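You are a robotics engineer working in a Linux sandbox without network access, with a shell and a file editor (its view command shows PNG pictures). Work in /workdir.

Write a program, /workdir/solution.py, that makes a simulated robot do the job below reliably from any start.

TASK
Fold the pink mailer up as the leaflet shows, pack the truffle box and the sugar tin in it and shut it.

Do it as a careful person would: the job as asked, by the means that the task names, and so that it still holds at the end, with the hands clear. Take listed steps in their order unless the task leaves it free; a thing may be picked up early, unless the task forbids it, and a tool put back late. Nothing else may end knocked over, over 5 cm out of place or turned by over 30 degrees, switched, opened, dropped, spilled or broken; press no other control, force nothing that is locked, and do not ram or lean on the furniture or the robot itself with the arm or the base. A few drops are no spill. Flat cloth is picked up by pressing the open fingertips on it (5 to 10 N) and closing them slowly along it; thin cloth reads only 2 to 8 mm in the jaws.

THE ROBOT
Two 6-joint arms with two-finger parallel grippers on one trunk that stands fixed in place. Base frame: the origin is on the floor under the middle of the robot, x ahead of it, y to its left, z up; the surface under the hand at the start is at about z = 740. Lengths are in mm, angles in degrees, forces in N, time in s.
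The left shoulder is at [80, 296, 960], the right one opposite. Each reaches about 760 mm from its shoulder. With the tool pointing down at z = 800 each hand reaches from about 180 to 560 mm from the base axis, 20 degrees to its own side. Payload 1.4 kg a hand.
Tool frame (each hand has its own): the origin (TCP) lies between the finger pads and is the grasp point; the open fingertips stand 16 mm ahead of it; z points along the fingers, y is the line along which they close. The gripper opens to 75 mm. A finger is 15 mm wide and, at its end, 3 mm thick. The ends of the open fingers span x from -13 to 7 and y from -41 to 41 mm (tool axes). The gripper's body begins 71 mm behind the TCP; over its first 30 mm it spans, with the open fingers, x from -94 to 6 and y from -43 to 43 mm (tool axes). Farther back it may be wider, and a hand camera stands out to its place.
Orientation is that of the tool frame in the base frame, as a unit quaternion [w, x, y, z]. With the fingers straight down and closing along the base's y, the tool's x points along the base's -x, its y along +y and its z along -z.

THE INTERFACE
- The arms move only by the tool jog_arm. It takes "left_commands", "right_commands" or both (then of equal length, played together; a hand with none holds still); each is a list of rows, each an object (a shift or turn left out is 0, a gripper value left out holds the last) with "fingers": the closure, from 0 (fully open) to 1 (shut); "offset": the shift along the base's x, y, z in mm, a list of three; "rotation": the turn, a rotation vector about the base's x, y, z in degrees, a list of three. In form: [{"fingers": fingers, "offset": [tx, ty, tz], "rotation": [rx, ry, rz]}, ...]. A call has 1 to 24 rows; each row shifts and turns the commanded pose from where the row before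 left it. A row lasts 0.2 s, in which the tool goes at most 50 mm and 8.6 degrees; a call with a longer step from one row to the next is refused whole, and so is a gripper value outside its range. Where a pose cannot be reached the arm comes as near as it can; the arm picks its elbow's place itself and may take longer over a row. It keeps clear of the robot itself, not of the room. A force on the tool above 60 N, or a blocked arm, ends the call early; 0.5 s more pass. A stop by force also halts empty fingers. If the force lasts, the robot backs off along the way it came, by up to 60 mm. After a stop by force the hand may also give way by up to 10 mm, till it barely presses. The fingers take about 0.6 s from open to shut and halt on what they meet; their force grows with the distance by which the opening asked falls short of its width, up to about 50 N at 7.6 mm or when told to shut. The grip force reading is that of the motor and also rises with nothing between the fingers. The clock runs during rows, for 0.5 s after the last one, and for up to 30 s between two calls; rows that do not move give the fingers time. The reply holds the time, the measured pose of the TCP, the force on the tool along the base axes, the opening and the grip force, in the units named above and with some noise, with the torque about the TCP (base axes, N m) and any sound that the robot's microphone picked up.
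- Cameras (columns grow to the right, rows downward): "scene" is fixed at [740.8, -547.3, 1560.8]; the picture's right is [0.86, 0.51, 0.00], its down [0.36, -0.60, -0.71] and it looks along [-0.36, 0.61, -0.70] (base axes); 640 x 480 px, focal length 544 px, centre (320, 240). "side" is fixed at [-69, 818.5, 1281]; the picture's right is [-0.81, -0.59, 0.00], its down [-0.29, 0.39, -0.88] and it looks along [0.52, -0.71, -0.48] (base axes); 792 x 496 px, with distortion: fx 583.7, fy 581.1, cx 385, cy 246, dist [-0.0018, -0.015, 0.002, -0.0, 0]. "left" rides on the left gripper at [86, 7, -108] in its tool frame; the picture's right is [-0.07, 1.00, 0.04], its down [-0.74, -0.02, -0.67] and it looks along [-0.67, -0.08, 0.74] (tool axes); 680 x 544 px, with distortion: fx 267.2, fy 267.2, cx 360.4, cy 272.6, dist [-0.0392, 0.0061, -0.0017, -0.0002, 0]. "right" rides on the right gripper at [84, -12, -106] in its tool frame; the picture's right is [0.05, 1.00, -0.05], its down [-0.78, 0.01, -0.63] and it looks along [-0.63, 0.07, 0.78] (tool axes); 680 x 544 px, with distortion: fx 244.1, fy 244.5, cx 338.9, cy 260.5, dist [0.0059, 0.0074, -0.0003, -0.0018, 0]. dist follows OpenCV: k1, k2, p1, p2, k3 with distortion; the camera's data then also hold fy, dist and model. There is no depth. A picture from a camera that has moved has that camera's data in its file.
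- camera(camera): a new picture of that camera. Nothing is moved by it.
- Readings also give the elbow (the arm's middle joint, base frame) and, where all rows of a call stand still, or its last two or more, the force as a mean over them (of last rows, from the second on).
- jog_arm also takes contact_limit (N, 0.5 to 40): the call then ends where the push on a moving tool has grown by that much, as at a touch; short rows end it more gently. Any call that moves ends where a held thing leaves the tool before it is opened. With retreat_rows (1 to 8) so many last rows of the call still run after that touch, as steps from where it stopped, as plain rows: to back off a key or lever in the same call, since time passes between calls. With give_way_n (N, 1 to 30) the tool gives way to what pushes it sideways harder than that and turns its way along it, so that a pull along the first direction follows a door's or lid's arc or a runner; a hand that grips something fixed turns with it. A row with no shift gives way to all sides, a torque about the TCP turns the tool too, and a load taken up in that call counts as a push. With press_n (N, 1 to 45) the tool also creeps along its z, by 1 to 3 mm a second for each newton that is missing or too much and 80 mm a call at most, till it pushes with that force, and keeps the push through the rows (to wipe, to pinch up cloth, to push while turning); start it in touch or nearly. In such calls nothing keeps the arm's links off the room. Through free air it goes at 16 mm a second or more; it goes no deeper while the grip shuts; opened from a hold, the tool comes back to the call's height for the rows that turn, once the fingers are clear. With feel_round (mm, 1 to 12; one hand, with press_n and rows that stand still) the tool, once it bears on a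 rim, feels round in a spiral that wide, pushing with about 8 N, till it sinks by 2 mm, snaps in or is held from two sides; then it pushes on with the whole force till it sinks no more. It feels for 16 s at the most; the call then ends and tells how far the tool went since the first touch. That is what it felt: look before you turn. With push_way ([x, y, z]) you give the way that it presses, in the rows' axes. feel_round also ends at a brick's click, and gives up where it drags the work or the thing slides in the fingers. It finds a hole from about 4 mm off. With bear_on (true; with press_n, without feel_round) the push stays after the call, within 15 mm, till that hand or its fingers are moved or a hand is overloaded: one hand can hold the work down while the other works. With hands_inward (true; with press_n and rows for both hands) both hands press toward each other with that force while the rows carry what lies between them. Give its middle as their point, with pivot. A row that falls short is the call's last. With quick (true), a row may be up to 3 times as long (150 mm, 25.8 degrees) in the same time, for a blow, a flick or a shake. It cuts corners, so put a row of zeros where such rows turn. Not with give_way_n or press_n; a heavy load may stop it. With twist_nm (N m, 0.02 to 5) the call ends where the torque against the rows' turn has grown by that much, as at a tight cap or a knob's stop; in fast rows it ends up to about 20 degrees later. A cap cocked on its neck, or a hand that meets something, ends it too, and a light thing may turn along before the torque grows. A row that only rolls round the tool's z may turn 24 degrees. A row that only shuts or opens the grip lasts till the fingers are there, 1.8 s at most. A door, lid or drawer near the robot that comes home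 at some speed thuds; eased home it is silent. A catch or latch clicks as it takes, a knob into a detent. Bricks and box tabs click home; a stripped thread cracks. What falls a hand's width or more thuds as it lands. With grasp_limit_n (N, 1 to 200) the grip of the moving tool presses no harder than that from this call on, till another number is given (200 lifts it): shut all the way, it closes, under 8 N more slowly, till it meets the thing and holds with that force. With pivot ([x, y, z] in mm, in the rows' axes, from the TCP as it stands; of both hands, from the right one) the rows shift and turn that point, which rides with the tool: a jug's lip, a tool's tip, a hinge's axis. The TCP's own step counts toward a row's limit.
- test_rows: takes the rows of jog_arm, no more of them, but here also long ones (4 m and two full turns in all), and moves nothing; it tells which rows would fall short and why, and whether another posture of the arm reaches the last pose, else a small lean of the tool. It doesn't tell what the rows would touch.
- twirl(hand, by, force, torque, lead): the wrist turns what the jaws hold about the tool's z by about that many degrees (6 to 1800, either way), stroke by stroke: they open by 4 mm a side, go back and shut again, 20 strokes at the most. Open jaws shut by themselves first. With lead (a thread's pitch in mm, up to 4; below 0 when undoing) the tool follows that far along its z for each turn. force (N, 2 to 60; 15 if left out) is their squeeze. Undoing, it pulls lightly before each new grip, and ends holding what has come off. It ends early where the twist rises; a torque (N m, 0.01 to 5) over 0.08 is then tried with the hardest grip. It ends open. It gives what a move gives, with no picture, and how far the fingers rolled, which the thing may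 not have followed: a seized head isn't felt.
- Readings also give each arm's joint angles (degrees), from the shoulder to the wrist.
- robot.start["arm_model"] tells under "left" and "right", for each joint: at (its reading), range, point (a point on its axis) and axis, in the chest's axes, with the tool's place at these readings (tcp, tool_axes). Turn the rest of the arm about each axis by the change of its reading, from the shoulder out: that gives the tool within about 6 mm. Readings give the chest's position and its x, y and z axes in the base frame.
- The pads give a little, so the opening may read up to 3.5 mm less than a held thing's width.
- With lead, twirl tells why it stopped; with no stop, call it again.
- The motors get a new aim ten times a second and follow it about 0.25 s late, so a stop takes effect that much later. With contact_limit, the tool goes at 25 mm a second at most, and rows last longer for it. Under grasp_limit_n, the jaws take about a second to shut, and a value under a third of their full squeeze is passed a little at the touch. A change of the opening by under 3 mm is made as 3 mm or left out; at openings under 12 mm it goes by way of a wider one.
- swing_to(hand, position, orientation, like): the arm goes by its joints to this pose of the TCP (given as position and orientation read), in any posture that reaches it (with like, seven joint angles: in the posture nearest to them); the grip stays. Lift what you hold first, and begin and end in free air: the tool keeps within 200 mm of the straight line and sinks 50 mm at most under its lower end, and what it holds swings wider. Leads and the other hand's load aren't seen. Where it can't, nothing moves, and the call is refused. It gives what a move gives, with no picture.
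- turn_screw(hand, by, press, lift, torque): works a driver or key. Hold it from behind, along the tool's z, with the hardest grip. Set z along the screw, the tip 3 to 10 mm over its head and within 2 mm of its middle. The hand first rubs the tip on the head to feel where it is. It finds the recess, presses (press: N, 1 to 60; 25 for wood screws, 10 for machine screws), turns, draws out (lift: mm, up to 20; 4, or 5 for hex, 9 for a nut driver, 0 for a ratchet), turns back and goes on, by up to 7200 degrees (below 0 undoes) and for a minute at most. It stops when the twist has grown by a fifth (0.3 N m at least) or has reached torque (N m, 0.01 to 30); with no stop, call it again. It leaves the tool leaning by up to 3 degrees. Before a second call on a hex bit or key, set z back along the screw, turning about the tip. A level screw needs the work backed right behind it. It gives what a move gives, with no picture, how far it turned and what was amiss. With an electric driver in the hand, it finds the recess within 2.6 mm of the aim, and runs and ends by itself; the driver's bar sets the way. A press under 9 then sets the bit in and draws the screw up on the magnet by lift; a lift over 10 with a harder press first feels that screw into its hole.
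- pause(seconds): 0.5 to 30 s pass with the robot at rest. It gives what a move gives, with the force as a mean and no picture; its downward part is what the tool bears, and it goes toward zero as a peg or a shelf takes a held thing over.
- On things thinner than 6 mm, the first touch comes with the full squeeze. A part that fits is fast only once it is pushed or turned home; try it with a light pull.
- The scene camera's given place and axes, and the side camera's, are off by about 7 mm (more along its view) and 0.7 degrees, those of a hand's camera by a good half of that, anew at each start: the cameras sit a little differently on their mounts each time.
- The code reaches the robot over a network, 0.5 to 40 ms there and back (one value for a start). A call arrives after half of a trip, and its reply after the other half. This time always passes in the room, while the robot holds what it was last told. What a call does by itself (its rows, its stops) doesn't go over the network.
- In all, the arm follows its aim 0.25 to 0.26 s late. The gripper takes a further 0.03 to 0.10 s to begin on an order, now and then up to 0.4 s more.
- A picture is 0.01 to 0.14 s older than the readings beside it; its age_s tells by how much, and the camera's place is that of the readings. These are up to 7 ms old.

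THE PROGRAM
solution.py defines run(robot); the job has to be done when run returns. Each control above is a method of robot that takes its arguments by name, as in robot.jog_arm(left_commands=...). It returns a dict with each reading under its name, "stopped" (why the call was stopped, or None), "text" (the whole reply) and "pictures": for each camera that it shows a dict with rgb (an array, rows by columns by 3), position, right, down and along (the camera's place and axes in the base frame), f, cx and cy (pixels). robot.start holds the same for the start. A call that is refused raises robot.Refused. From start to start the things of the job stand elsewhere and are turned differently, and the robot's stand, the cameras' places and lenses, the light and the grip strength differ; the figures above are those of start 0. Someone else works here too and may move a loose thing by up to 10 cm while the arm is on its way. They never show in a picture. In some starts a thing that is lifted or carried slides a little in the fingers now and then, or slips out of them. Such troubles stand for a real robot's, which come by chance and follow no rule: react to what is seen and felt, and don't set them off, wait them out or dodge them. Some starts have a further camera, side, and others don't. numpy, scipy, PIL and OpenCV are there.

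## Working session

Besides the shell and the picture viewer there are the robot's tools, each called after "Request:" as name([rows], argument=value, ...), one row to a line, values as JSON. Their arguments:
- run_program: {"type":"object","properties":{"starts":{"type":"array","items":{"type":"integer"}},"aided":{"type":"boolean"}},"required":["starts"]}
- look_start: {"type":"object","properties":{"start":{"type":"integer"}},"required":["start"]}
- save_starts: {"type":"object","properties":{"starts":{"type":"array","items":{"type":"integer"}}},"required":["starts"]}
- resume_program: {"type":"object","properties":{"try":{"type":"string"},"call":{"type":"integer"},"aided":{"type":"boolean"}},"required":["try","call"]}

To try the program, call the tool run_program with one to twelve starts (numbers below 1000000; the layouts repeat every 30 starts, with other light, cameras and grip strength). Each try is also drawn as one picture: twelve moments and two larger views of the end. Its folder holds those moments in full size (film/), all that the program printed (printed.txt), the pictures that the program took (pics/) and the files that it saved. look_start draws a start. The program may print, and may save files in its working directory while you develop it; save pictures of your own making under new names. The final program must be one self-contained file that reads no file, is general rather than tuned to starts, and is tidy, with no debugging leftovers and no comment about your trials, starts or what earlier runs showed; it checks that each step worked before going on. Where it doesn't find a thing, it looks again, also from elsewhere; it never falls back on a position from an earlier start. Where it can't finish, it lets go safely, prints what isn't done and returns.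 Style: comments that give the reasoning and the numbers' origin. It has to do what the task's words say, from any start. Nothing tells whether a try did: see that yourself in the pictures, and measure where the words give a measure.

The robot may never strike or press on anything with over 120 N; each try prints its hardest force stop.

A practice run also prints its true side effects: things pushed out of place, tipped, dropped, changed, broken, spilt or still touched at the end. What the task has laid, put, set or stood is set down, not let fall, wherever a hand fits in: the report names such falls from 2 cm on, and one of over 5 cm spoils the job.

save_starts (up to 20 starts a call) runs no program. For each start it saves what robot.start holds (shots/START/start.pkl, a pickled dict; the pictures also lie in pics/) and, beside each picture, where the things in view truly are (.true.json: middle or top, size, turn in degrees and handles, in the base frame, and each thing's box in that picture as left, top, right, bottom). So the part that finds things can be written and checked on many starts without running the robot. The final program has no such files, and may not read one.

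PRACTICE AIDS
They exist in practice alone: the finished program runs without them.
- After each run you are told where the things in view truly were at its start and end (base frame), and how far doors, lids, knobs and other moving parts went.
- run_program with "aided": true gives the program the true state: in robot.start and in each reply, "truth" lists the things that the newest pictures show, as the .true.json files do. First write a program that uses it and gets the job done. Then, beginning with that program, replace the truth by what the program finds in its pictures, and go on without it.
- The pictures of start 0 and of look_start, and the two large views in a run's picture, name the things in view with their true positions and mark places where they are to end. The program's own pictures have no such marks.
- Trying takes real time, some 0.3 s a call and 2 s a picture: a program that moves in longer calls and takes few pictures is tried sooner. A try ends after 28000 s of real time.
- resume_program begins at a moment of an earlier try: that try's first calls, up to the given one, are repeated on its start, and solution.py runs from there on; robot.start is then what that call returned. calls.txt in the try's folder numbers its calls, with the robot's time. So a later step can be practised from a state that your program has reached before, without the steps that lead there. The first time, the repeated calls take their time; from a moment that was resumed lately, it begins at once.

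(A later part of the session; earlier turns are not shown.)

```bash
cd /workdir; cat src/h_strokes.py
```

```text
# ------------------------------------------------------------------------------------------------
# Working with one hand while the other holds.  A stroke is a list of stages: an aim for the working
# hand, and the mailer as it is then.  A plan makes a stroke for a mailer.
# ------------------------------------------------------------------------------------------------


def choose(options, room_of, enough=6):
    """The first of the options that leaves enough room, or else the one that leaves most."""
    best = (-np.inf, None)
    for option in options:
        least = np.inf
        for room in room_of(option):
            least = min(least, room)
            if least <= best[0]:
                break
        best = max(best, (least, option), key=lambda entry: entry[0])
        if best[0] >= enough:
            break
    explain(*best) if best[0] < enough else 0
    if best[0] < -4:
        raise Trouble("the hands find no room")
    return best[1]


def presses(rig, arm, point, force, gap):
    """Ways for a hand to press the card down with both fingertips at a point."""
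    for lean, turn in itertools.product((15, 28, 40), (0, 25, -25, 45, -45, 75, -75)):
        toward = heading(arm_root(arm.side) - point) + turn
        press = Aim(point, tool_axes(toward, lean * vec(cos(toward), sin(toward))), gap, (6.5, 0, 16), -force * EZ)
        if rig.room(arm, press) > 0:
            yield press


def floor_holds(rig, arm, stages, rows=(0, 12, 24, -20, 33), columns=(0, 20, -20, 45, -45, 70, -70), gaps=(40, 70)):
    """Holds on the flat card, each after the aim that leads to it.  Those near the line of the stroke's push
    come first; with open jaws and 30 N a hold stands about 1 N m of twist."""
    points = [rig.mailer.point(x * arm.sign, y, HALF_CARD) for y in rows for x in columns]
    twists = [max(abs(np.cross(aim.point - point, aim.force)[2]) for aim, _ in stages) for point in points]
    force = 12 + 1.4 * max(norm(aim.force) for aim, _ in stages)
    for twist, point in sorted(zip(twists, points), key=lambda entry: entry[0]):
        for press in presses(rig, arm, point, force, gaps[-1] if twist > 500 else gaps[0]) if twist < 1100 else ():
            yield press.slack(30 * EZ), press


def side_panels(side):
    return [f"{side} {part}" for part in ("outer wall", "wall top", "inner wall", "front ear", "back ear")]


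def wall_grip(mailer, side, gap, lift=0, lean=0):
    """Jaws astride a side wall, the outer finger along its outside, the palm just on its top."""
    sign = SIDES[side]
    return Aim(mailer.point(sign * (OUTER_X + HALF_CARD), -34, 72 + lift),
               mailer.axes @ rot_y(sign * lean) @ tool_axes(-90, (0, -40)), gap,
               PALM - sign * max(gap, ROLLED_WALL) / 2 * EY)


def wall_holds(rig, arm, stages):
    """The hold on a finished side wall."""
    hold = wall_grip(rig.mailer, arm.side, ROLLED_WALL - 2.5).but(force=-12 * EZ)
    yield hold.slack(70 * EZ - 30 * hold.axes[:, 2]).but(gap=44), hold


def front_holds(rig, arm, stages):
    """Jaws on the front wall, with the hand leaning out of the lid's way, just clear of the side wall."""
    for lean in (45, 38, 52):
        axes = rig.mailer.axes @ tool_axes(90 - 90 * arm.sign, (lean * arm.sign, 0))
        hold = Aim(rig.mailer.point((76 - 28 * sin(lean) / cos(lean)) * arm.sign, -WALL_Y, 48), axes, 0, force=-15 * EZ)
        yield hold.slack(20 * EZ - 25 * axes[:, 2]).but(gap=30), hold


def rim_holds(rig, arm, stages, rows=(-22, -30), gap=44):
    """Both fingertips on a side wall's top.  Too far in they still rest on it, but too far out they slip off."""
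    for lean, row in itertools.product((55, 49, 60), rows):
        axes = rig.mailer.axes @ tool_axes(90 - 90 * arm.sign, (lean * arm.sign, 0))
        hold = Aim(rig.mailer.point(88 * arm.sign, row, WALL_HEIGHT + 1.5), axes, gap, (7, 0, 16), -18 * EZ)
        yield hold.slack(24 * EZ), hold


def coarse_first(stroke):
    """The stages in the order in which room is checked: the ends, then ever more between."""
    return [stroke[0], stroke[-1], *(stroke[k] for k in sorted(range(1, len(stroke) - 1), key=lambda k: -(k & -k)))]


def take_hold(rig, holder, above, hold):
    """The hand stops just short of its hold, so that what it is off to the side can be made up for.
    It lands lightly, and only presses if it is borne."""
    near = above.toward(hold.slack().but(gap=above.gap), 0.7)
    rig.move(holder, above, near, speed=12)
    show(rig, holder, "near")
    hold = hold.but(np.clip(near.point - holder.point, -5, 5) * (1, 1, 0))
    holder.way_out = [hold.slack(), hold.slack().but(gap=above.gap), above]
    landing = hold.but(force=-3 * EZ)
    for aims in ([*holder.way_out[1::-1], landing, landing], [hold]):
        rig.move(holder, *aims, speed=15)
        show(rig, holder, "hold")
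        if holder.point[2] < hold.point[2] - 9:
            raise Trouble(f"the {holder.side} hand has slipped off")


def set_up(rig, arm, plans, touching, holds=floor_holds, creases=()):
    """Picks a plan and brings the hand to its start.  The other hand takes hold of the mailer, unless it
    already holds it.  Gives the stroke's aims, for the mailer as it is seen from there."""
    holder, before = rig.other(arm), rig.mailer
    holding = holder.aim.force.any()

    def options():
        for plan in plans:
            stages = coarse_first(plan(before))
            if all(rig.room(arm, aim, None, state, touching) > -4 for aim, state in stages):
                for above, hold in [(holder.aim, holder.aim)] if holding else holds(rig, holder, stages):
                    yield plan, stages, above, hold

    def room_of(option):
        _, stages, above, hold = option
        yield from (rig.room(arm, aim, braced(hold, aim), state, touching) for aim, state in stages)
        if not holding:
            yield from (rig.room(holder, above, aim, state) for aim, state in stages[:2])
            astride = hold.but(gap=above.gap)
            lift = 8 * EZ * (hold.point[2] > rig.table + 20)
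            yield from (rig.room(holder, braced(astride, aim).but(lift), None, state) for aim, state in stages)

    plan, stages, above, hold = choose(options(), room_of)
    note(getattr(plan, "keywords", ""), place(inverse(before.pose), hold.point)[:2], before.axes.T @ hold.axes[:, 2] * 10)
    if holding:
        rig.travel(arm, stages[0][0])
        look(rig, arm, creases=creases)
    else:
        rig.bring({holder: above, arm: stages[0][0]})
        look(rig, arm, holder, creases=creases)
        if not is_at(rig, before.pose, 2.5):
            raise Trouble("the mailer has moved")
        above, hold = (aim.carried(rig.mailer.pose @ inverse(before.pose)) for aim in (above, hold))
        take_hold(rig, holder, above, hold)
    return [aim for aim, _ in plan(rig.mailer)]


def braced(hold, aim):
    """The hold, pushing against the working hand: the card slides easily on the table."""
    if hold.force[2] and (aim.force.any() or hold.force[:2].any()):
        return hold.but(force=vec(*-0.7 * aim.force[:2], hold.force[2]))
    return hold


def work(rig, arm, *aims, **options):
    holder = rig.other(arm)
    rig.follow({arm: aims, holder: [braced(holder.aim, aim) for aim in aims]}, **options)


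def drive(rig, arm, aims, parts, most, repeats=1, **options):
    """Works through the aims in some parts.  Creases differ, so the push that was missing at the end of one
    part, up to `most`, is added in the next.  The last aim is repeated while the hand stays short of it."""
    ways, extra = [unit(way + 1e-9) for way in np.gradient([aim.point for aim in aims], axis=0)], 0
    for part in [*np.array_split(range(len(aims)), parts), *[[-1]] * repeats]:
        work(rig, arm, *(aims[k].but(force=aims[k].force + extra * ways[k]) for k in part), **options)
        extra = np.clip(extra + arm.lack @ ways[part[-1]], 0, most)
        if CHUNK or repeats > 1: show(rig, arm)
        if part[-1] == -1 and (aims[-1].point - arm.point) @ ways[-1] < 3:
            break


def track(rig, arm, parts):
    """Keeps the hand on its path: after each part the push that is added to the planned one is corrected, up to 4 N."""
    extra = np.zeros(3)
    for aims in parts:
        work(rig, arm, *(aim.but(force=aim.force + extra) for aim in aims), speed=10)
        show(rig, arm); truth(rig, arm.side)
        if norm(arm.aim.point - arm.point) > 30:
            raise Trouble(f"the {arm.side} hand has left its path")
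        extra = extra + 0.8 * arm.lack
        extra = extra / max(1, norm(extra) / 4)


def let_go(rig, holder):
    way_out, holder.way_out = holder.way_out, []
    rig.move(holder, *way_out, speed=20)


def finish_stroke(rig, arm, expected):
    """Lets go, and measures the creases that are expected to have come to rest at new angles."""
    let_go(rig, rig.other(arm))
    for name, angle in expected.items():
        rig.mailer = rig.mailer.bent(name, angle)
    look(rig, arm, rig.other(arm), creases=list(expected))
```

```bash
cd /workdir; cat src/i_flaps.py; cat src/m_job.py
```

```text
# ------------------------------------------------------------------------------------------------
# Folding the tray.  The card keeps only a good half of any bend, somewhat more if it is held for some
# seconds.  So a flap that is to stand upright by itself has to be folded nearly flat first.
# ------------------------------------------------------------------------------------------------

HAND_OVER = 46  # the back wall's angle when it goes from one hand to the other


def crease_torque(mailer, name, angle):
    """About what it takes (N mm) to bend a crease to this angle, as felt by the arm.  A crease is springy
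    up to where it was bent before, a fresh one for 8 degrees, and it softens as it is bent farther."""
    rest = max(mailer.angles[name], 0)
    strength = PANEL[name].crease_length * np.interp(angle, (45, 110), (1.8, 1.0)) * (0.6 if "inner" in name else 1)
    return strength * np.clip((angle - rest) / ((30 if "inner" in name else 8) + 0.85 * rest), 0, 1)


def side_angles(side, outer, top, inner):
    return {f"{side} outer wall": outer, f"{side} wall top": top, f"{side} inner wall": inner}


def hook(mailer, arm, panel, tilt, pitch, way_round=1, gap=36):
    """Jaws that open across a crease on the table.  The aim's point is the tip of the outer finger's inner face."""
    homeward = way_round * panel.axis * np.sign(mailer.way(*panel.axis) @ (arm_root(arm.side) - mailer.middle))
    axes = mailer.axes @ tool_axes(heading(homeward), tilt * panel.away + pitch * homeward)
    at = vec(2 + min(pitch, 4.5), math.copysign(gap / 2, axes[:, 1] @ mailer.way(*panel.away)), 16)
    return Aim(mailer.middle, axes, gap, at)


def scoop_stroke(mailer, arm, name, last, across, pitch, push):
    """A fingertip pushes on the cut edge of a flat flap and lifts it by friction."""
    panel, stages = PANEL[name], []
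    spot, finger = panel.spot(panel.length, across), hook(mailer, arm, panel, 6, pitch)
    for angle in np.r_[0:10:2.5, steps(10, last, 5)]:
        state = mailer.folded({name: angle})
        force = state.way(*(crease_torque(mailer, name, angle) / panel.length * EZ - push * panel.away), on=name)
        stages.append((finger.but(point=state.point(*spot, on=name), force=force), state))
    # The flap follows the finger back, instead of snapping.
    behind, rest = mailer.way(*panel.away), mailer.folded({name: last / 2})
    back = [(aim.but(force=0.3 * aim.force), state) for aim, state in stages[::-2] if state.angles[name] > 0.6 * last]
    return [(stages[0][0].slack(8 * behind + 30 * EZ), mailer), *stages, *back,
            (finger.but(point=rest.point(*spot, on=name) + 10 * behind + 30 * EZ), rest)]


def fold_stroke(mailer, arm, name, last, across, pitch, tilt):
    """A finger gets behind the edge of a flap that stands off the table, and folds it over."""
    panel, stages = PANEL[name], []
    for angle in steps(mailer.angles[name], last, 8):
        state = mailer.folded({name: angle})
        finger = hook(mailer, arm, panel, np.interp(angle, (40, 90), (tilt, 12)), pitch)
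        depth = min(0.27, 0.6 * sin(min(angle, 90))) * panel.length
        normal = state.way(*EZ, on=name)
        # At first the flap's edge bears on the finger's face, later the fingertip on the flap's face.
        if angle < 78:
            inward, push = finger.axes[:, 2], finger.axes[:, 1]
        else:
            inward, push = -state.way(*panel.away, on=name), normal
        force = push / (push @ normal) * crease_torque(mailer, name, angle) / (panel.length - 8)
        stages.append((finger.but(point=state.point(*panel.spot(panel.length, across), on=name) + depth * inward,
                                  force=force), state))
    # The flap follows the finger back, instead of snapping up.
    back = [(aim.slack(), state) for aim, state in stages[::-2] if state.angles[name] > 0.6 * last]
    behind = stages[0][0].slack(mailer.way(*panel.away) * 10)
    return [(behind.but(30 * EZ), mailer), (behind, mailer), *stages, *back, (back[-1][0].but(35 * EZ), back[-1][1])]


def holds_for(name):
    return partial(floor_holds, rows=(85, 40, 20)) if PANEL[name].parent == "back wall" else floor_holds


def scoop(rig, arm, name, last, acrosses, seconds):
    """Lifts a flat flap off the table.  That takes up to 3 N, so with a friction of 0.6 a push of 5 N.  From
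    about 10 N on the soft fingertip rides up over the edge.  A further attempt tries another push."""
    push = (6.8, 8.4, 5.6, 10, 7.5)[rig.attempt % 5]
    plans = (partial(scoop_stroke, arm=arm, name=name, last=last, across=across, pitch=pitch, push=push)
             for pitch in (8, 0, 16, 24) for across in acrosses)
    start, at_edge, *aims = set_up(rig, arm, plans, [name], holds_for(name))
    highest = int(np.argmax([aim.point[2] for aim in aims[:-1]]))
    behind = rig.mailer.way(*PANEL[name].away)
    # The fingertip sticks to the table, so it may only just touch it on its way to the edge.
    outside = at_edge.slack(5 * behind)
    work(rig, arm, start, outside.but(6 * EZ), outside.but(-1.5 * EZ), speed=12)
    floor = np.clip((arm.point - outside.point)[2] - 1.5, -4, 0) * EZ
    work(rig, arm, at_edge.but(floor, force=at_edge.force - 2.5 * EZ), speed=4, rest=2)
    show(rig, arm)
    found = floor + behind * np.clip((arm.point - at_edge.point) @ behind, -5, 1)
    drive(rig, arm, [aim.but(found) for aim in aims[:highest + 1]], 1, 1.5, speed=12)
    rig.robot.pause(seconds=seconds)
    work(rig, arm, *aims[highest + 1:], speed=20)
    finish_stroke(rig, arm, {name: 0.47 * last})


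def fold_over(rig, arm, name, last, acrosses, seconds):
    """Folds a flap that stands off the table to the angle `last`, and keeps it there for a while."""
    plans = (partial(fold_stroke, arm=arm, name=name, last=last, across=across, pitch=pitch, tilt=tilt)
             for tilt in (12, 2) for pitch in (20, 35, 5) for across in acrosses[::-1])
    aims = set_up(rig, arm, plans, [name], holds_for(name))
    deepest = max(k for k, aim in enumerate(aims) if aim.force.any())
    work(rig, arm, *aims[:deepest + 1], speed=12)
    # Beyond 135 degrees the front wall's ears meet the sides, and each degree takes about a newton more.
    # The push slants as far as the table's friction allows, or the fingertip would slide toward the crease.
    down = rig.mailer.way(*-EZ - 0.12 * PANEL[name].away)
    while (missing := last - rig.mailer.angle_to(name, arm.point)) > 1 and arm.aim.force[2] > -34:
        rig.move(arm, arm.aim.but(force=arm.aim.force + np.clip(missing, 2, 7) * down))
    rig.robot.pause(seconds=seconds)
    show(rig, arm); truth(rig, arm.side)
    work(rig, arm, *aims[deepest + 1:], speed=20)
    finish_stroke(rig, arm, {name: 0.6 * last} | {panel.name: -15 for panel in PANELS if panel.parent == name})


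def crease_front_wall(rig, arm):
    """This bends both front ears backward alike, and the nearer one is the better seen."""
    fold_over(rig, arm, "front wall", 152, [x * arm.sign for x in (26, 50)], 6)
    rig.mailer = rig.mailer.bent(f"{rig.other(arm).side} front ear", rig.mailer.angles[f"{arm.side} front ear"])


def lift_back_ear(rig, arm):
    scoop(rig, arm, f"{arm.side} back ear", 50, [85], 1)


def crease_back_ear(rig, arm):
    fold_over(rig, arm, f"{arm.side} back ear", 148, [85], 5)


def crease_side(rig, arm):
    scoop(rig, arm, f"{arm.side} inner wall", 66, [0, -15], 6)


def raise_stroke(mailer, side, last, steep, lean, slant):
    """Takes the inner wall by its faces and pulls the outer wall up by it, till the hand leans inward by `lean`.
    A `steep` hand stays above the things on the table; the shutting jaws bring the wall up to its slope."""
    outer, top, name = side_angles(side, 0, 0, 0)
    panel, fold = PANEL[name], mailer.angles[name]
    z, x = -panel.away * cos(slant) + EY * sin(slant), -EY * cos(slant) - panel.away * sin(slant)

    def stage(angle, gap, off=0, aside=0, pull=0):
        below = angle + mailer.angles[top]
        state = mailer.folded({outer: angle, name: np.clip(fold, steep - below, 90 + lean - below)})
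        point = state.point(*panel.spot(42, 0) + (HALF_CARD - aside) * EZ - off * z, on=name)
        force = state.way(0, 0, pull * crease_torque(mailer, outer, angle) / (INNER_X - OUTER_X), on=outer)
        return Aim(point, state.frame(name)[:3, :3] @ np.c_[x, np.cross(z, x), z], gap, force=force), state

    first, rest = mailer.angles[outer], 0.58 * last
    aside = max(panel.length * sin(steep - first - mailer.bend(name)) - 27, 0)
    return [stage(first, 70, 45, aside), stage(first, 70, 0, aside),
            *(stage(angle, 0, pull=1) for angle in steps(first, last, 6)),
            *(stage(angle, 0) for angle in steps(last - 8, rest, 8)),
            stage(rest, 36), stage(rest, 36), stage(rest, 36, 45)]


def raise_side(rig, arm):
    walls = list(side_angles(arm.side, 0, 0, 0))
    plans = (partial(raise_stroke, side=arm.side, last=88, steep=steep, lean=lean, slant=slant)
             for steep in (55, 68) for lean in (25, 15, 5) for slant in (10, 32))
    start, astride, *aims = set_up(rig, arm, plans, walls)
    highest = max(k for k, aim in enumerate(aims) if aim.force.any())
    rig.move(arm, start, astride, speed=15)
    rig.move(arm, aims[0], rest=3)
    drive(rig, arm, aims[:highest + 1], 3, 3)
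    rig.robot.pause(seconds=6)
    work(rig, arm, *aims[highest + 1:])
    finish_stroke(rig, arm, {walls[0]: 49, walls[2]: rig.mailer.bend(walls[2])})


def turn_stroke(mailer, name, last, slant):
    """Takes an upright ear by its faces from above and turns it round its crease.  A pure twist does not
    tip the wall that it hangs on.  The wrist slants away from the crease."""
    panel = PANEL[name]
    z, x = EY * cos(slant) - panel.away * sin(slant), -panel.away * cos(slant) - EY * sin(slant)

    def stage(angle, gap, off=0):
        state = mailer.folded({name: angle, panel.parent: min(mailer.angles[panel.parent], 92 if angle > 20 else 180)})
        axes = state.folded({name: max(angle, 0)}).frame(name)[:3, :3] @ np.c_[x, np.cross(z, x), z]
        return Aim(state.point(*panel.spot(40, -100) + HALF_CARD * EZ, on=name) - off * axes[:, 2], axes, gap), state

    # The wrist cannot turn much more than 150 degrees, so a flap that is bent backward is first pushed straight.
    first, rest = mailer.angles[name], 0.6 * last
    return [stage(first, 56, 50), stage(first, 56), stage(max(first, 0), 56),
            *(stage(angle, 0) for angle in np.r_[steps(max(first, 0), last, 7.5), steps(last, rest, 7.5)]),
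            stage(rest, 24), stage(rest, 24), stage(rest, 24, 50)]


def crease_front_ear(rig, arm):
    name = f"{arm.side} front ear"
    plans = (partial(turn_stroke, name=name, last=150, slant=slant) for slant in (15, 22, 8, 0, 30))
    start, astride, straight, *aims = set_up(rig, arm, plans, [name], partial(floor_holds, columns=(70, 130)), [name])
    deepest = int(np.argmax([norm(rotvec_of(aim.axes @ start.axes.T)) for aim in aims]))
    rig.move(arm, start, astride, straight, speed=15)
    rig.move(arm, aims[0], rest=3)
    work(rig, arm, *aims[:deepest + 1])
    rig.robot.pause(seconds=6)
    show(rig, arm); truth(rig, arm.side)
    work(rig, arm, *aims[deepest + 1:])
    finish_stroke(rig, arm, {"front wall": min(rig.mailer.angles["front wall"], 92), name: 88})


def ear_grip(mailer, side, spot, lean, gap, off=0):
    """A stage with the jaws on a back ear, while the hand leans toward the front."""
    ear, axes = f"{side} back ear", mailer.axes @ tool_axes(-90, (0, -lean))
    point = mailer.point(*PANEL[ear].spot(*spot) + HALF_CARD * EZ, on=ear)
    return Aim(point - off * axes[:, 2], axes, gap, PAD), mailer


def pulling(stage, y, torque):
    """The stage with the force that gives this torque about the crease at `y`."""
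    aim, state = stage
    lever = np.cross(state.way(1, 0, 0), aim.point - state.point(0, y, 0))
    return aim.but(force=lever / (lever @ lever) * torque), state


def tip_stroke(mailer, side, slant):
    """Tips the whole blank up by a back ear, round the front wall's crease.  Its weight adds 100 N mm."""
    crease = mailer.point(0, -WALL_Y, 0)

    def stage(angle, gap, off=0, pull=0):
        tipped = Mailer(motion(np.r_[0, 0, 0, mailer.way(angle, 0, 0)], crease) @ mailer.pose,
                        mailer.angles | {"front wall": angle})
        return pulling(ear_grip(tipped, side, (41, 102), slant, gap, off), -WALL_Y,
                       pull * (crease_torque(mailer, "front wall", angle) + 100))

    return [stage(0, 36, 45), stage(0, 36), *(stage(angle, 0, pull=1) for angle in steps(0, 40, 4)),
            *(stage(angle, 0) for angle in (30, 20, 10, 0)), stage(0, 30), stage(0, 30), stage(0, 30, 45)]


def lift_front_wall(rig, arm):
    """This crease is too long and stiff for a fingertip's friction.  So the wall is held down, and the rest lifted."""
    plans = (partial(tip_stroke, side=arm.side, slant=slant) for slant in (0, 8, 16, 24))
    start, astride, *aims = set_up(rig, arm, plans, [f"{arm.side} back ear"],
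                                   partial(floor_holds, rows=(-92,), columns=(20, 45, 0, 60), gaps=(20,)))
    rig.move(arm, start, astride, speed=15)
    rig.move(arm, astride.but(gap=0), rest=3)
    drive(rig, arm, aims[:-7], 2, 2)
    rig.robot.pause(seconds=3)
    show(rig, arm); truth(rig, "scene")
    work(rig, arm, *aims[-7:-5])
    let_go(rig, rig.other(arm))
    rig.move(arm, *aims[-5:], speed=15)
    rig.mailer = rig.mailer.folded({"front wall": 18})
    look(rig, *rig.arms, creases=["front wall"])


def pull_stroke(mailer, side, slant):
    """Turns the back wall half way up by an ear.  The grip's twist lifts the lid's weight and a little more.
    From farther back on the ear the camera would strike the front wall."""
    ear, first = f"{side} back ear", max(mailer.angles["back wall"], 0)
    grip = partial(ear_grip, side=side, spot=(41, 84))

    def stage(angle):
        state = mailer.folded({"back wall": angle,
                               ear: np.interp(angle, (first, first + 20), (mailer.angles[ear], 90))})
        return pulling(grip(state, lean=slant + angle - first, gap=0), WALL_Y,
                       0.7 * crease_torque(mailer, "back wall", angle))

    return [grip(mailer, lean=slant, gap=36, off=45), grip(mailer, lean=slant, gap=36),
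            *map(stage, steps(first, HAND_OVER, 5))]


def take_over_stroke(mailer, side, slant):
    """High on the ear, so that the fingers will clear the front ear."""
    grip = partial(ear_grip, side=side, spot=(35, 106), lean=slant)
    return [grip(mailer, gap=36, off=45), grip(mailer, gap=36), grip(mailer.folded({f"{side} back ear": 90}), gap=0)]


def hold_back_wall(rig, arm, angle):
    """Turns the back wall to this angle by the ear in the jaws.  The hand then acts like a weight of 7 N that hangs
    over the base, which keeps the wall up and the tray flat without any push along the table."""
    mailer, holds = rig.mailer, []
    for stage in steps(mailer.angles["back wall"], angle, 4):
< truncated lines 268-297 >
...ll_back_wall(rig, helper)
    plans = (partial(take_over_stroke, side=arm.side, slant=slant) for slant in (2, 6, -2, 10))
    start, astride, grip = set_up(rig, arm, plans, [f"{arm.side} back ear"], creases=["back wall"])
    rig.move(arm, start, astride, speed=15)
    rig.move(arm, grip, rest=3)
    hold_back_wall(rig, arm, rig.mailer.angles["back wall"])
    let_go(rig, helper)
    rig.park(helper)
    # At 90 degrees the ear would stand on the base, and the wings be in the side walls' way.
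    hold_back_wall(rig, arm, 88)


def plumb_stroke(mailer, side, lean):
    """Takes the front wall between the jaws for a moment, which leaves it at 88 degrees.  The side's top
    only fits if it stands between 86 (else the ear is too high) and 90."""
    sign, state = SIDES[side], mailer.folded({"front wall": 88})
    axes = mailer.axes @ tool_axes(90 - 90 * sign, (lean * sign, -2))
    grip = Aim(state.point(55 * sign, -114, 0, on="front wall"), axes, 0, PAD)
    return [(grip.but(-40 * axes[:, 2], gap=36), mailer), (grip.but(gap=36), mailer), (grip, state)]


def plumb_walls(rig, arm):
    plans = [partial(plumb_stroke, side=arm.side, lean=lean) for lean in (10, 16, 22, 30)]
    # With the lid off the table there may be room for the tray at a better place.  It takes both hands to
    # bring it there: led by the ear alone, it would swing like a trailer.
    if not is_at(rig, goal := work_place(rig), 2):
        lead(rig, arm, set_up(rig, arm, plans, ["front wall"]), goal)
    start, astride, grip = set_up(rig, arm, plans, ["front wall"], creases=["back wall"])
    debug("back wall", rig.mailer.angles["back wall"]); truth(rig, "scene")
    for _ in range(3):
        if abs(rig.mailer.angles["back wall"] - 87.5) < 2:
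            break
        hold_back_wall(rig, rig.other(arm), 88)
        look(rig, arm, creases=["back wall"])
        debug("back wall", rig.mailer.angles["back wall"]); truth(rig, "scene")
    rig.move(arm, start, astride, grip, speed=15, rest=2)
    rig.move(arm, astride, astride, start)
    rig.mailer = rig.mailer.folded({"front wall": min(rig.mailer.angles["front wall"], 88)})


def roll_stroke(mailer, side, across, slant):
    """One finger pushes a side up till it leans on the front and back walls, and wipes it over the ears.
    With the other finger behind the outer wall the hand then rolls the inner wall down."""
    walls = list(side_angles(side, 0, 0, 0))
    sign, first, panel = SIDES[side], vec(*(mailer.angles[wall] for wall in walls)), PANEL[walls[2]]

    def stage(angles, off=(0, 0)):
        state, fold = mailer.folded(side_angles(side, *angles)), angles[1] + angles[2]
        # Far from the creases the push would fold them before the outer wall is up.
        radius = np.interp(fold, (50, 130, 160), (22, 38, 52))
        lean = np.interp(sum(angles), (80, 190, 255), (35, 28, 0))
        late = np.clip((fold - 70) / 70, 0, 1)
        point = state.point(*panel.spot(radius + off[0], across + (6 - across) * late) - off[1] * EZ, on=panel.name)
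        behind = OUTER_X + HALF_CARD + np.interp(fold, (80, 100, 130), (25, 0, 2))
        gap = min(OPEN, (behind - sign * place(inverse(mailer.pose), point)[0]) / cos(lean)) if fold > 75 else OPEN
        push = np.interp(angles[1] - first[1], (0, 12), (0, 125)) / (radius + 5) * np.interp(fold, (110, 140), (1, 0))
        force = state.way(*push * (EZ + 0.4 * panel.away), on=panel.name) - 2 * late * EZ
        axes = mailer.axes @ rot_y(sign * lean) @ tool_axes(-90, (0, -slant - (40 - slant) * late))
        return Aim(point, axes, gap, (6, sign * gap / 2, 16), force), state

    def shove(angle, off=(0, 0, 0)):
        state, axes = mailer.folded({walls[0]: angle}), mailer.axes @ rot_y(sign * 38) @ tool_axes(-90, (0, -slant))
        point = state.point(*PANEL[walls[0]].spot(52, across - 8) - HALF_CARD * EZ, on=walls[0]) + mailer.way(*off)
        return Aim(point, axes, OPEN, (6, -sign * OPEN / 2, 16)), state

    if first[1] + first[2] < 75:
        lead_in = [stage(first, (70, 18)), stage(first, (0, 18)), stage(first)]
    else:  # A side that was rolled and has sprung open again is pushed up from behind, by the other finger.
        lead_in = [shove(first[0], (28 * sign, 0, 60)), shove(first[0], (28 * sign, 0, 0)),
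                   *map(shove, steps(first[0], 90, 8))]
        first[0] = 90
    corners = [*np.maximum.accumulate([first, (90, first[1] + 6, first[2] + 12), (90, 16, 66), (90, 16, 130)]),
               (90, 55, 125)]
    return [*lead_in, *(stage(angles) for leg in zip(corners, corners[1:]) for angles in steps(*leg, 8)[1:])]


def roll_side(rig, arm):
    plans = (partial(roll_stroke, side=arm.side, across=across, slant=slant)
             for across in (20, 14) for slant in (42, 45))
    aims = set_up(rig, arm, plans, side_panels(arm.side), wall_holds, [f"{arm.side} outer wall"])
    squeeze = aims[-1].but(gap=0, at=aims[-1].at * vec(1, 0, 1) + arm.sign * ROLLED_WALL / 2 * EY)
    work(rig, arm, *aims, squeeze, speed=16, rest=2)
    show(rig, arm); truth(rig, arm.side)
    rig.mailer = rig.mailer.folded(side_angles(arm.side, 90, 90, 90))


def palm_press(rig, arm, force, cant):
    """The palm presses on the rolled wall.  Shut jaws would take the load off it, so they are ajar and canted:
    a push that acts farther in makes the inner fingertip, 60 mm lower, hold the inner wall with the force
    `cant`.  Some forward push keeps the commanded hand away from the robot's body."""
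    grip = wall_grip(rig.mailer, arm.side, 14, lean=-4)
    point = rig.mailer.point((87 - 60 * cant / force) * arm.sign, -38, WALL_HEIGHT)
    options = (Aim(point, grip.axes, grip.gap, place(inverse(grip.pose), point),
                   force * rig.mailer.way(-0.3 * share * arm.sign, share, -1)) for share in steps(0.1, 0.3, 0.02))
    return choose(options, lambda aim: [arm.shape_at(aim)[2]], enough=2)


def latch_side(rig, arm):
    """The roll leaves the wall's top steep and the tabs short of their slots.  Some 20 N on the inner wall's
    foot bring them there, before the load makes them stick; up to 40 N on the top make both click home."""
    if arm.gap > 14:  # The top has folded first, and the tabs stand on the base.  It must be free to rise.
        rig.move(arm, arm.aim.but(gap=34), wall_grip(rig.mailer, arm.side, 34, 7), speed=8)
        rig.move(arm, wall_grip(rig.mailer, arm.side, 0, 7), rest=4)
        show(rig, arm); truth(rig, arm.side)
    if not 5 < arm.gap < 15:
        raise Trouble(f"the {arm.side} wall has not rolled in")
    astride, press = wall_grip(rig.mailer, arm.side, 14), partial(palm_press, rig, arm)
    resting = astride.but(force=-8 * EZ)
    rig.move(arm, astride.but(6 * EZ), resting, press(18, 10), speed=5, rest=3)
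    for force, cant in ((40, 22), (42, 26), (44, 16), (46, 24), (46, 12)):
        truth(rig, arm.side)
        if rig.clicks < 2:
            rig.move(arm, resting, wall_grip(rig.mailer, arm.side, 0).but(force=resting.force), rest=2)
            rig.move(arm, press(cant, cant).but(gap=0), press(cant, cant), speed=12, rest=2)
        truth(rig, arm.side)
        # As the cant eases, so does the fingers' friction, and the top gets the whole load.
        rig.move(arm, press(cant + 8, cant), *(press(force, less) for less in np.linspace(cant, 8, 12)),
                 speed=10, rest=4)
        show(rig, arm); truth(rig, arm.side)
        if rig.clicks >= 2:
            break
    free = wall_grip(rig.mailer, arm.side, 0).but(gap=44)
    rig.move(arm, resting, astride, free, free.but(10 * EZ), free.but(70 * EZ - 30 * free.axes[:, 2]))
    if rig.clicks < 2:
        raise Trouble(f"the tabs of the {arm.side} wall did not click")
    rig.latched.append(arm.side)


def astride_stroke(mailer, side):
    grip = wall_grip(mailer, side, 44, 8)
    return [(grip.but(70 * EZ - 30 * grip.axes[:, 2]), mailer), (grip, mailer)]


def close_side(rig, arm):
    """Until one side is closed, the other hand has to keep the back wall up."""
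    holder = rig.other(arm)
    if rig.mailer.angles[f"{arm.side} outer wall"] > 80:  # It only stays up if it has been rolled in.
        rig.mailer = rig.mailer.folded(side_angles(arm.side, 90, 90, 90))
        holds = wall_holds if rig.latched else floor_holds
        rig.move(arm, *set_up(rig, arm, [partial(astride_stroke, side=arm.side)], side_panels(arm.side), holds))
    else:
        rig.clicks = 0
        if not rig.latched:
            raise_back_wall(rig, holder)
            plumb_walls(rig, arm)
        roll_side(rig, arm)
    latch_side(rig, arm)
    if holder.side in rig.latched:  # Now that the walls are square, the first side's top can be pressed level.
        rig.move(holder, palm_press(rig, holder, 12, 4), palm_press(rig, holder, 30, 4), speed=15, rest=4)
    rig.mailer = rig.mailer.folded(dict.fromkeys(["front wall", "back wall", *side_panels(arm.side)], 90))
    finish_stroke(rig, arm, {"lid": 0})
# ------------------------------------------------------------------------------------------------
# The job.  Each step has a test, made from what was last seen, heard or felt, and the next thing to
# do is always the first step that fails its test.
# ------------------------------------------------------------------------------------------------

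ATTEMPTS = 5


class Step:
    """What to do, the test for its being done, and the creases that are in doubt if it goes wrong."""

    def __init__(self, text, action, is_done, creases=()):
        self.text, self.action, self.is_done, self.creases = text, action, is_done, creases
        self.attempts = 0


def job_steps(rig):
    def fold(verb, name, wanted, least, action, arm, others=(), unless=()):
        """After two attempts the angle `least` will do.  A fold is not redone once those in `unless` are begun."""
        def is_done():
            return (rig.mailer.bend(name) >= (wanted if step.attempts < 2 else least)
                    or any(rig.mailer.bend(later) > 20 for later in unless))

        step = Step(f"{verb} the {name}", partial(action, rig, arm), is_done, sorted([name, *others], key=INDEX.get))
        return step

    front_ears = [f"{side} front ear" for side in SIDES]
    for arm in rig.arms:
        yield fold("lift", f"{arm.side} back ear", 12, 9, lift_back_ear, arm)
        yield fold("fold", f"{arm.side} back ear", 78, 72, crease_back_ear, arm)
    yield fold("lift", "front wall", 12, 9, lift_front_wall, rig.left)
    yield fold("fold", "front wall", 85, 78, crease_front_wall, rig.right, front_ears, front_ears)
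    for arm in rig.arms:
        yield fold("fold", f"{arm.side} front ear", 78, 72, crease_front_ear, arm, ["front wall"])
    for arm in rig.arms:
        yield fold("lift", f"{arm.side} inner wall", 24, 20, crease_side, arm, unless=[f"{arm.side} outer wall"])
    for arm in rig.arms:
        yield fold("raise", f"{arm.side} outer wall", 38, 34, raise_side, arm, [f"{arm.side} inner wall"])
    for arm in rig.arms[::-1]:
        yield Step(f"close the {arm.side} side", partial(close_side, rig, arm), partial(rig.latched.count, arm.side),
                   ["front wall", "back wall", f"{arm.side} outer wall", f"{arm.side} inner wall"])
    for name in (BOX, TIN):
        yield Step(f"pack the {name}", partial(pack, rig, name), partial(rig.packed.get, name))
    for arm in rig.arms[::-1]:
        yield fold("fold", f"{arm.side} lid wing", 85, 80, crease_wing, arm, ["lid"], ["lid", "tuck flap"])
    yield fold("fold", "tuck flap", 56, 50, crease_tuck, rig.right, ["lid"], ["lid"])
    # A lid only stays more than 66 degrees shut if its flap is inside.
    yield fold("tuck in", "lid", 66, 66, tuck_in, rig.right, ["tuck flap"])
    yield fold("press home", "lid", 90, 86, press_lid, rig.right, ["tuck flap"])


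def withdraw(rig, arm):
    """Stops pushing, opens the jaws unless they carry a good, and backs away from the card."""
    if arm.way_out:
        # A back wall that was left to snap down would tip the tray up.
        if arm.aim.gap == 0 and rig.mailer.angles["back wall"] > 70 and not (rig.clicks or rig.latched):
            hold_back_wall(rig, arm, 52)
        return let_go(rig, arm)
    here = Aim(place(arm.pose, TIP), arm.pose[:3, :3], arm.told_gap)
    free = here.but(gap=max(here.gap, min(arm.gap + 24, OPEN)))
    ways = (length * unit(up * EZ - here.axes[:, 2]) for length in (90, 50, 20, 0) for up in (0.8, 0, 3))
    away = choose(map(free.but, ways), lambda aim: [arm.shape_at(aim)[2]])
    near = rig.mailer.distance(arm.shape_at(here)[0][:FINGERS]).min() < 20 or here.point[2] < rig.table + 25
    rig.move(arm, here, *([free, free, away] if near else []), speed=15, **({} if arm.load else {"grasp_limit_n": 200}))


def recover(rig, creases):
    """Frees the hands after a mishap and finds out how things stand."""
    for arm in rig.arms:
        if arm.load and not is_held(arm):
            rig.dropped[arm.load.name], arm.load = arm.load.carried(arm.pose), None
    clear_hands(rig)
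    relocate(rig, creases)
    for good in list(rig.dropped.values()):
        find_dropped(rig, good)
        del rig.dropped[good.name]


def persist(action, *arguments):
    """Tries an action a few times, and passes on the last trouble."""
    for left in range(2, -1, -1):
        try:
            return action(*arguments)
        except Trouble as trouble:
            if not left:
                raise
            print(f"Trying again: {trouble}.")


def do_job(rig, job):
    persist(survey, rig)
    unsettled = False
    while step := next((step for step in job if not step.is_done()), None):
        if step.attempts == ATTEMPTS:
            raise Trouble(f"{ATTEMPTS} attempts to {step.text} have failed")
        rig.attempt, step.attempts = step.attempts, step.attempts + 1
        try:
            # A tray that could not be brought back to its place is worked on where it is.
            unsettled = rig.mailer.angles["lid"] < 20 and not (unsettled and rig.latched)
            if unsettled:
                settle(rig)
                unsettled = False
            step.action()
        except Trouble as trouble:
            print(f"Could not {step.text}: {trouble}.")
            persist(recover, rig, step.creases)


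def clear_hands(rig):
    for arm in sorted(rig.arms, key=lambda arm: len(arm.way_out)):
        withdraw(rig, arm)
    for arm in rig.arms:
        if arm.load:
            set_down(rig, arm, arm.taken_at)
    rig.park(*rig.arms)


def run(robot):
    rig = Rig(robot)
    job = list(job_steps(rig))
    try:
        do_job(rig, job)
        print("The mailer is folded, packed and shut.")
    except Exception as trouble:  # Whatever went wrong, the hands must still let go.
        undone = [step.text for step in job if not (rig.mailer and step.is_done())]
        print(f"Giving up: {trouble}. Not done: {', '.join(undone)}.")
    try:
        if rig.mailer:
            persist(clear_hands, rig)
    except (Trouble, robot.Refused) as trouble:
        print(f"The hands could not be taken clear: {trouble}.")
```

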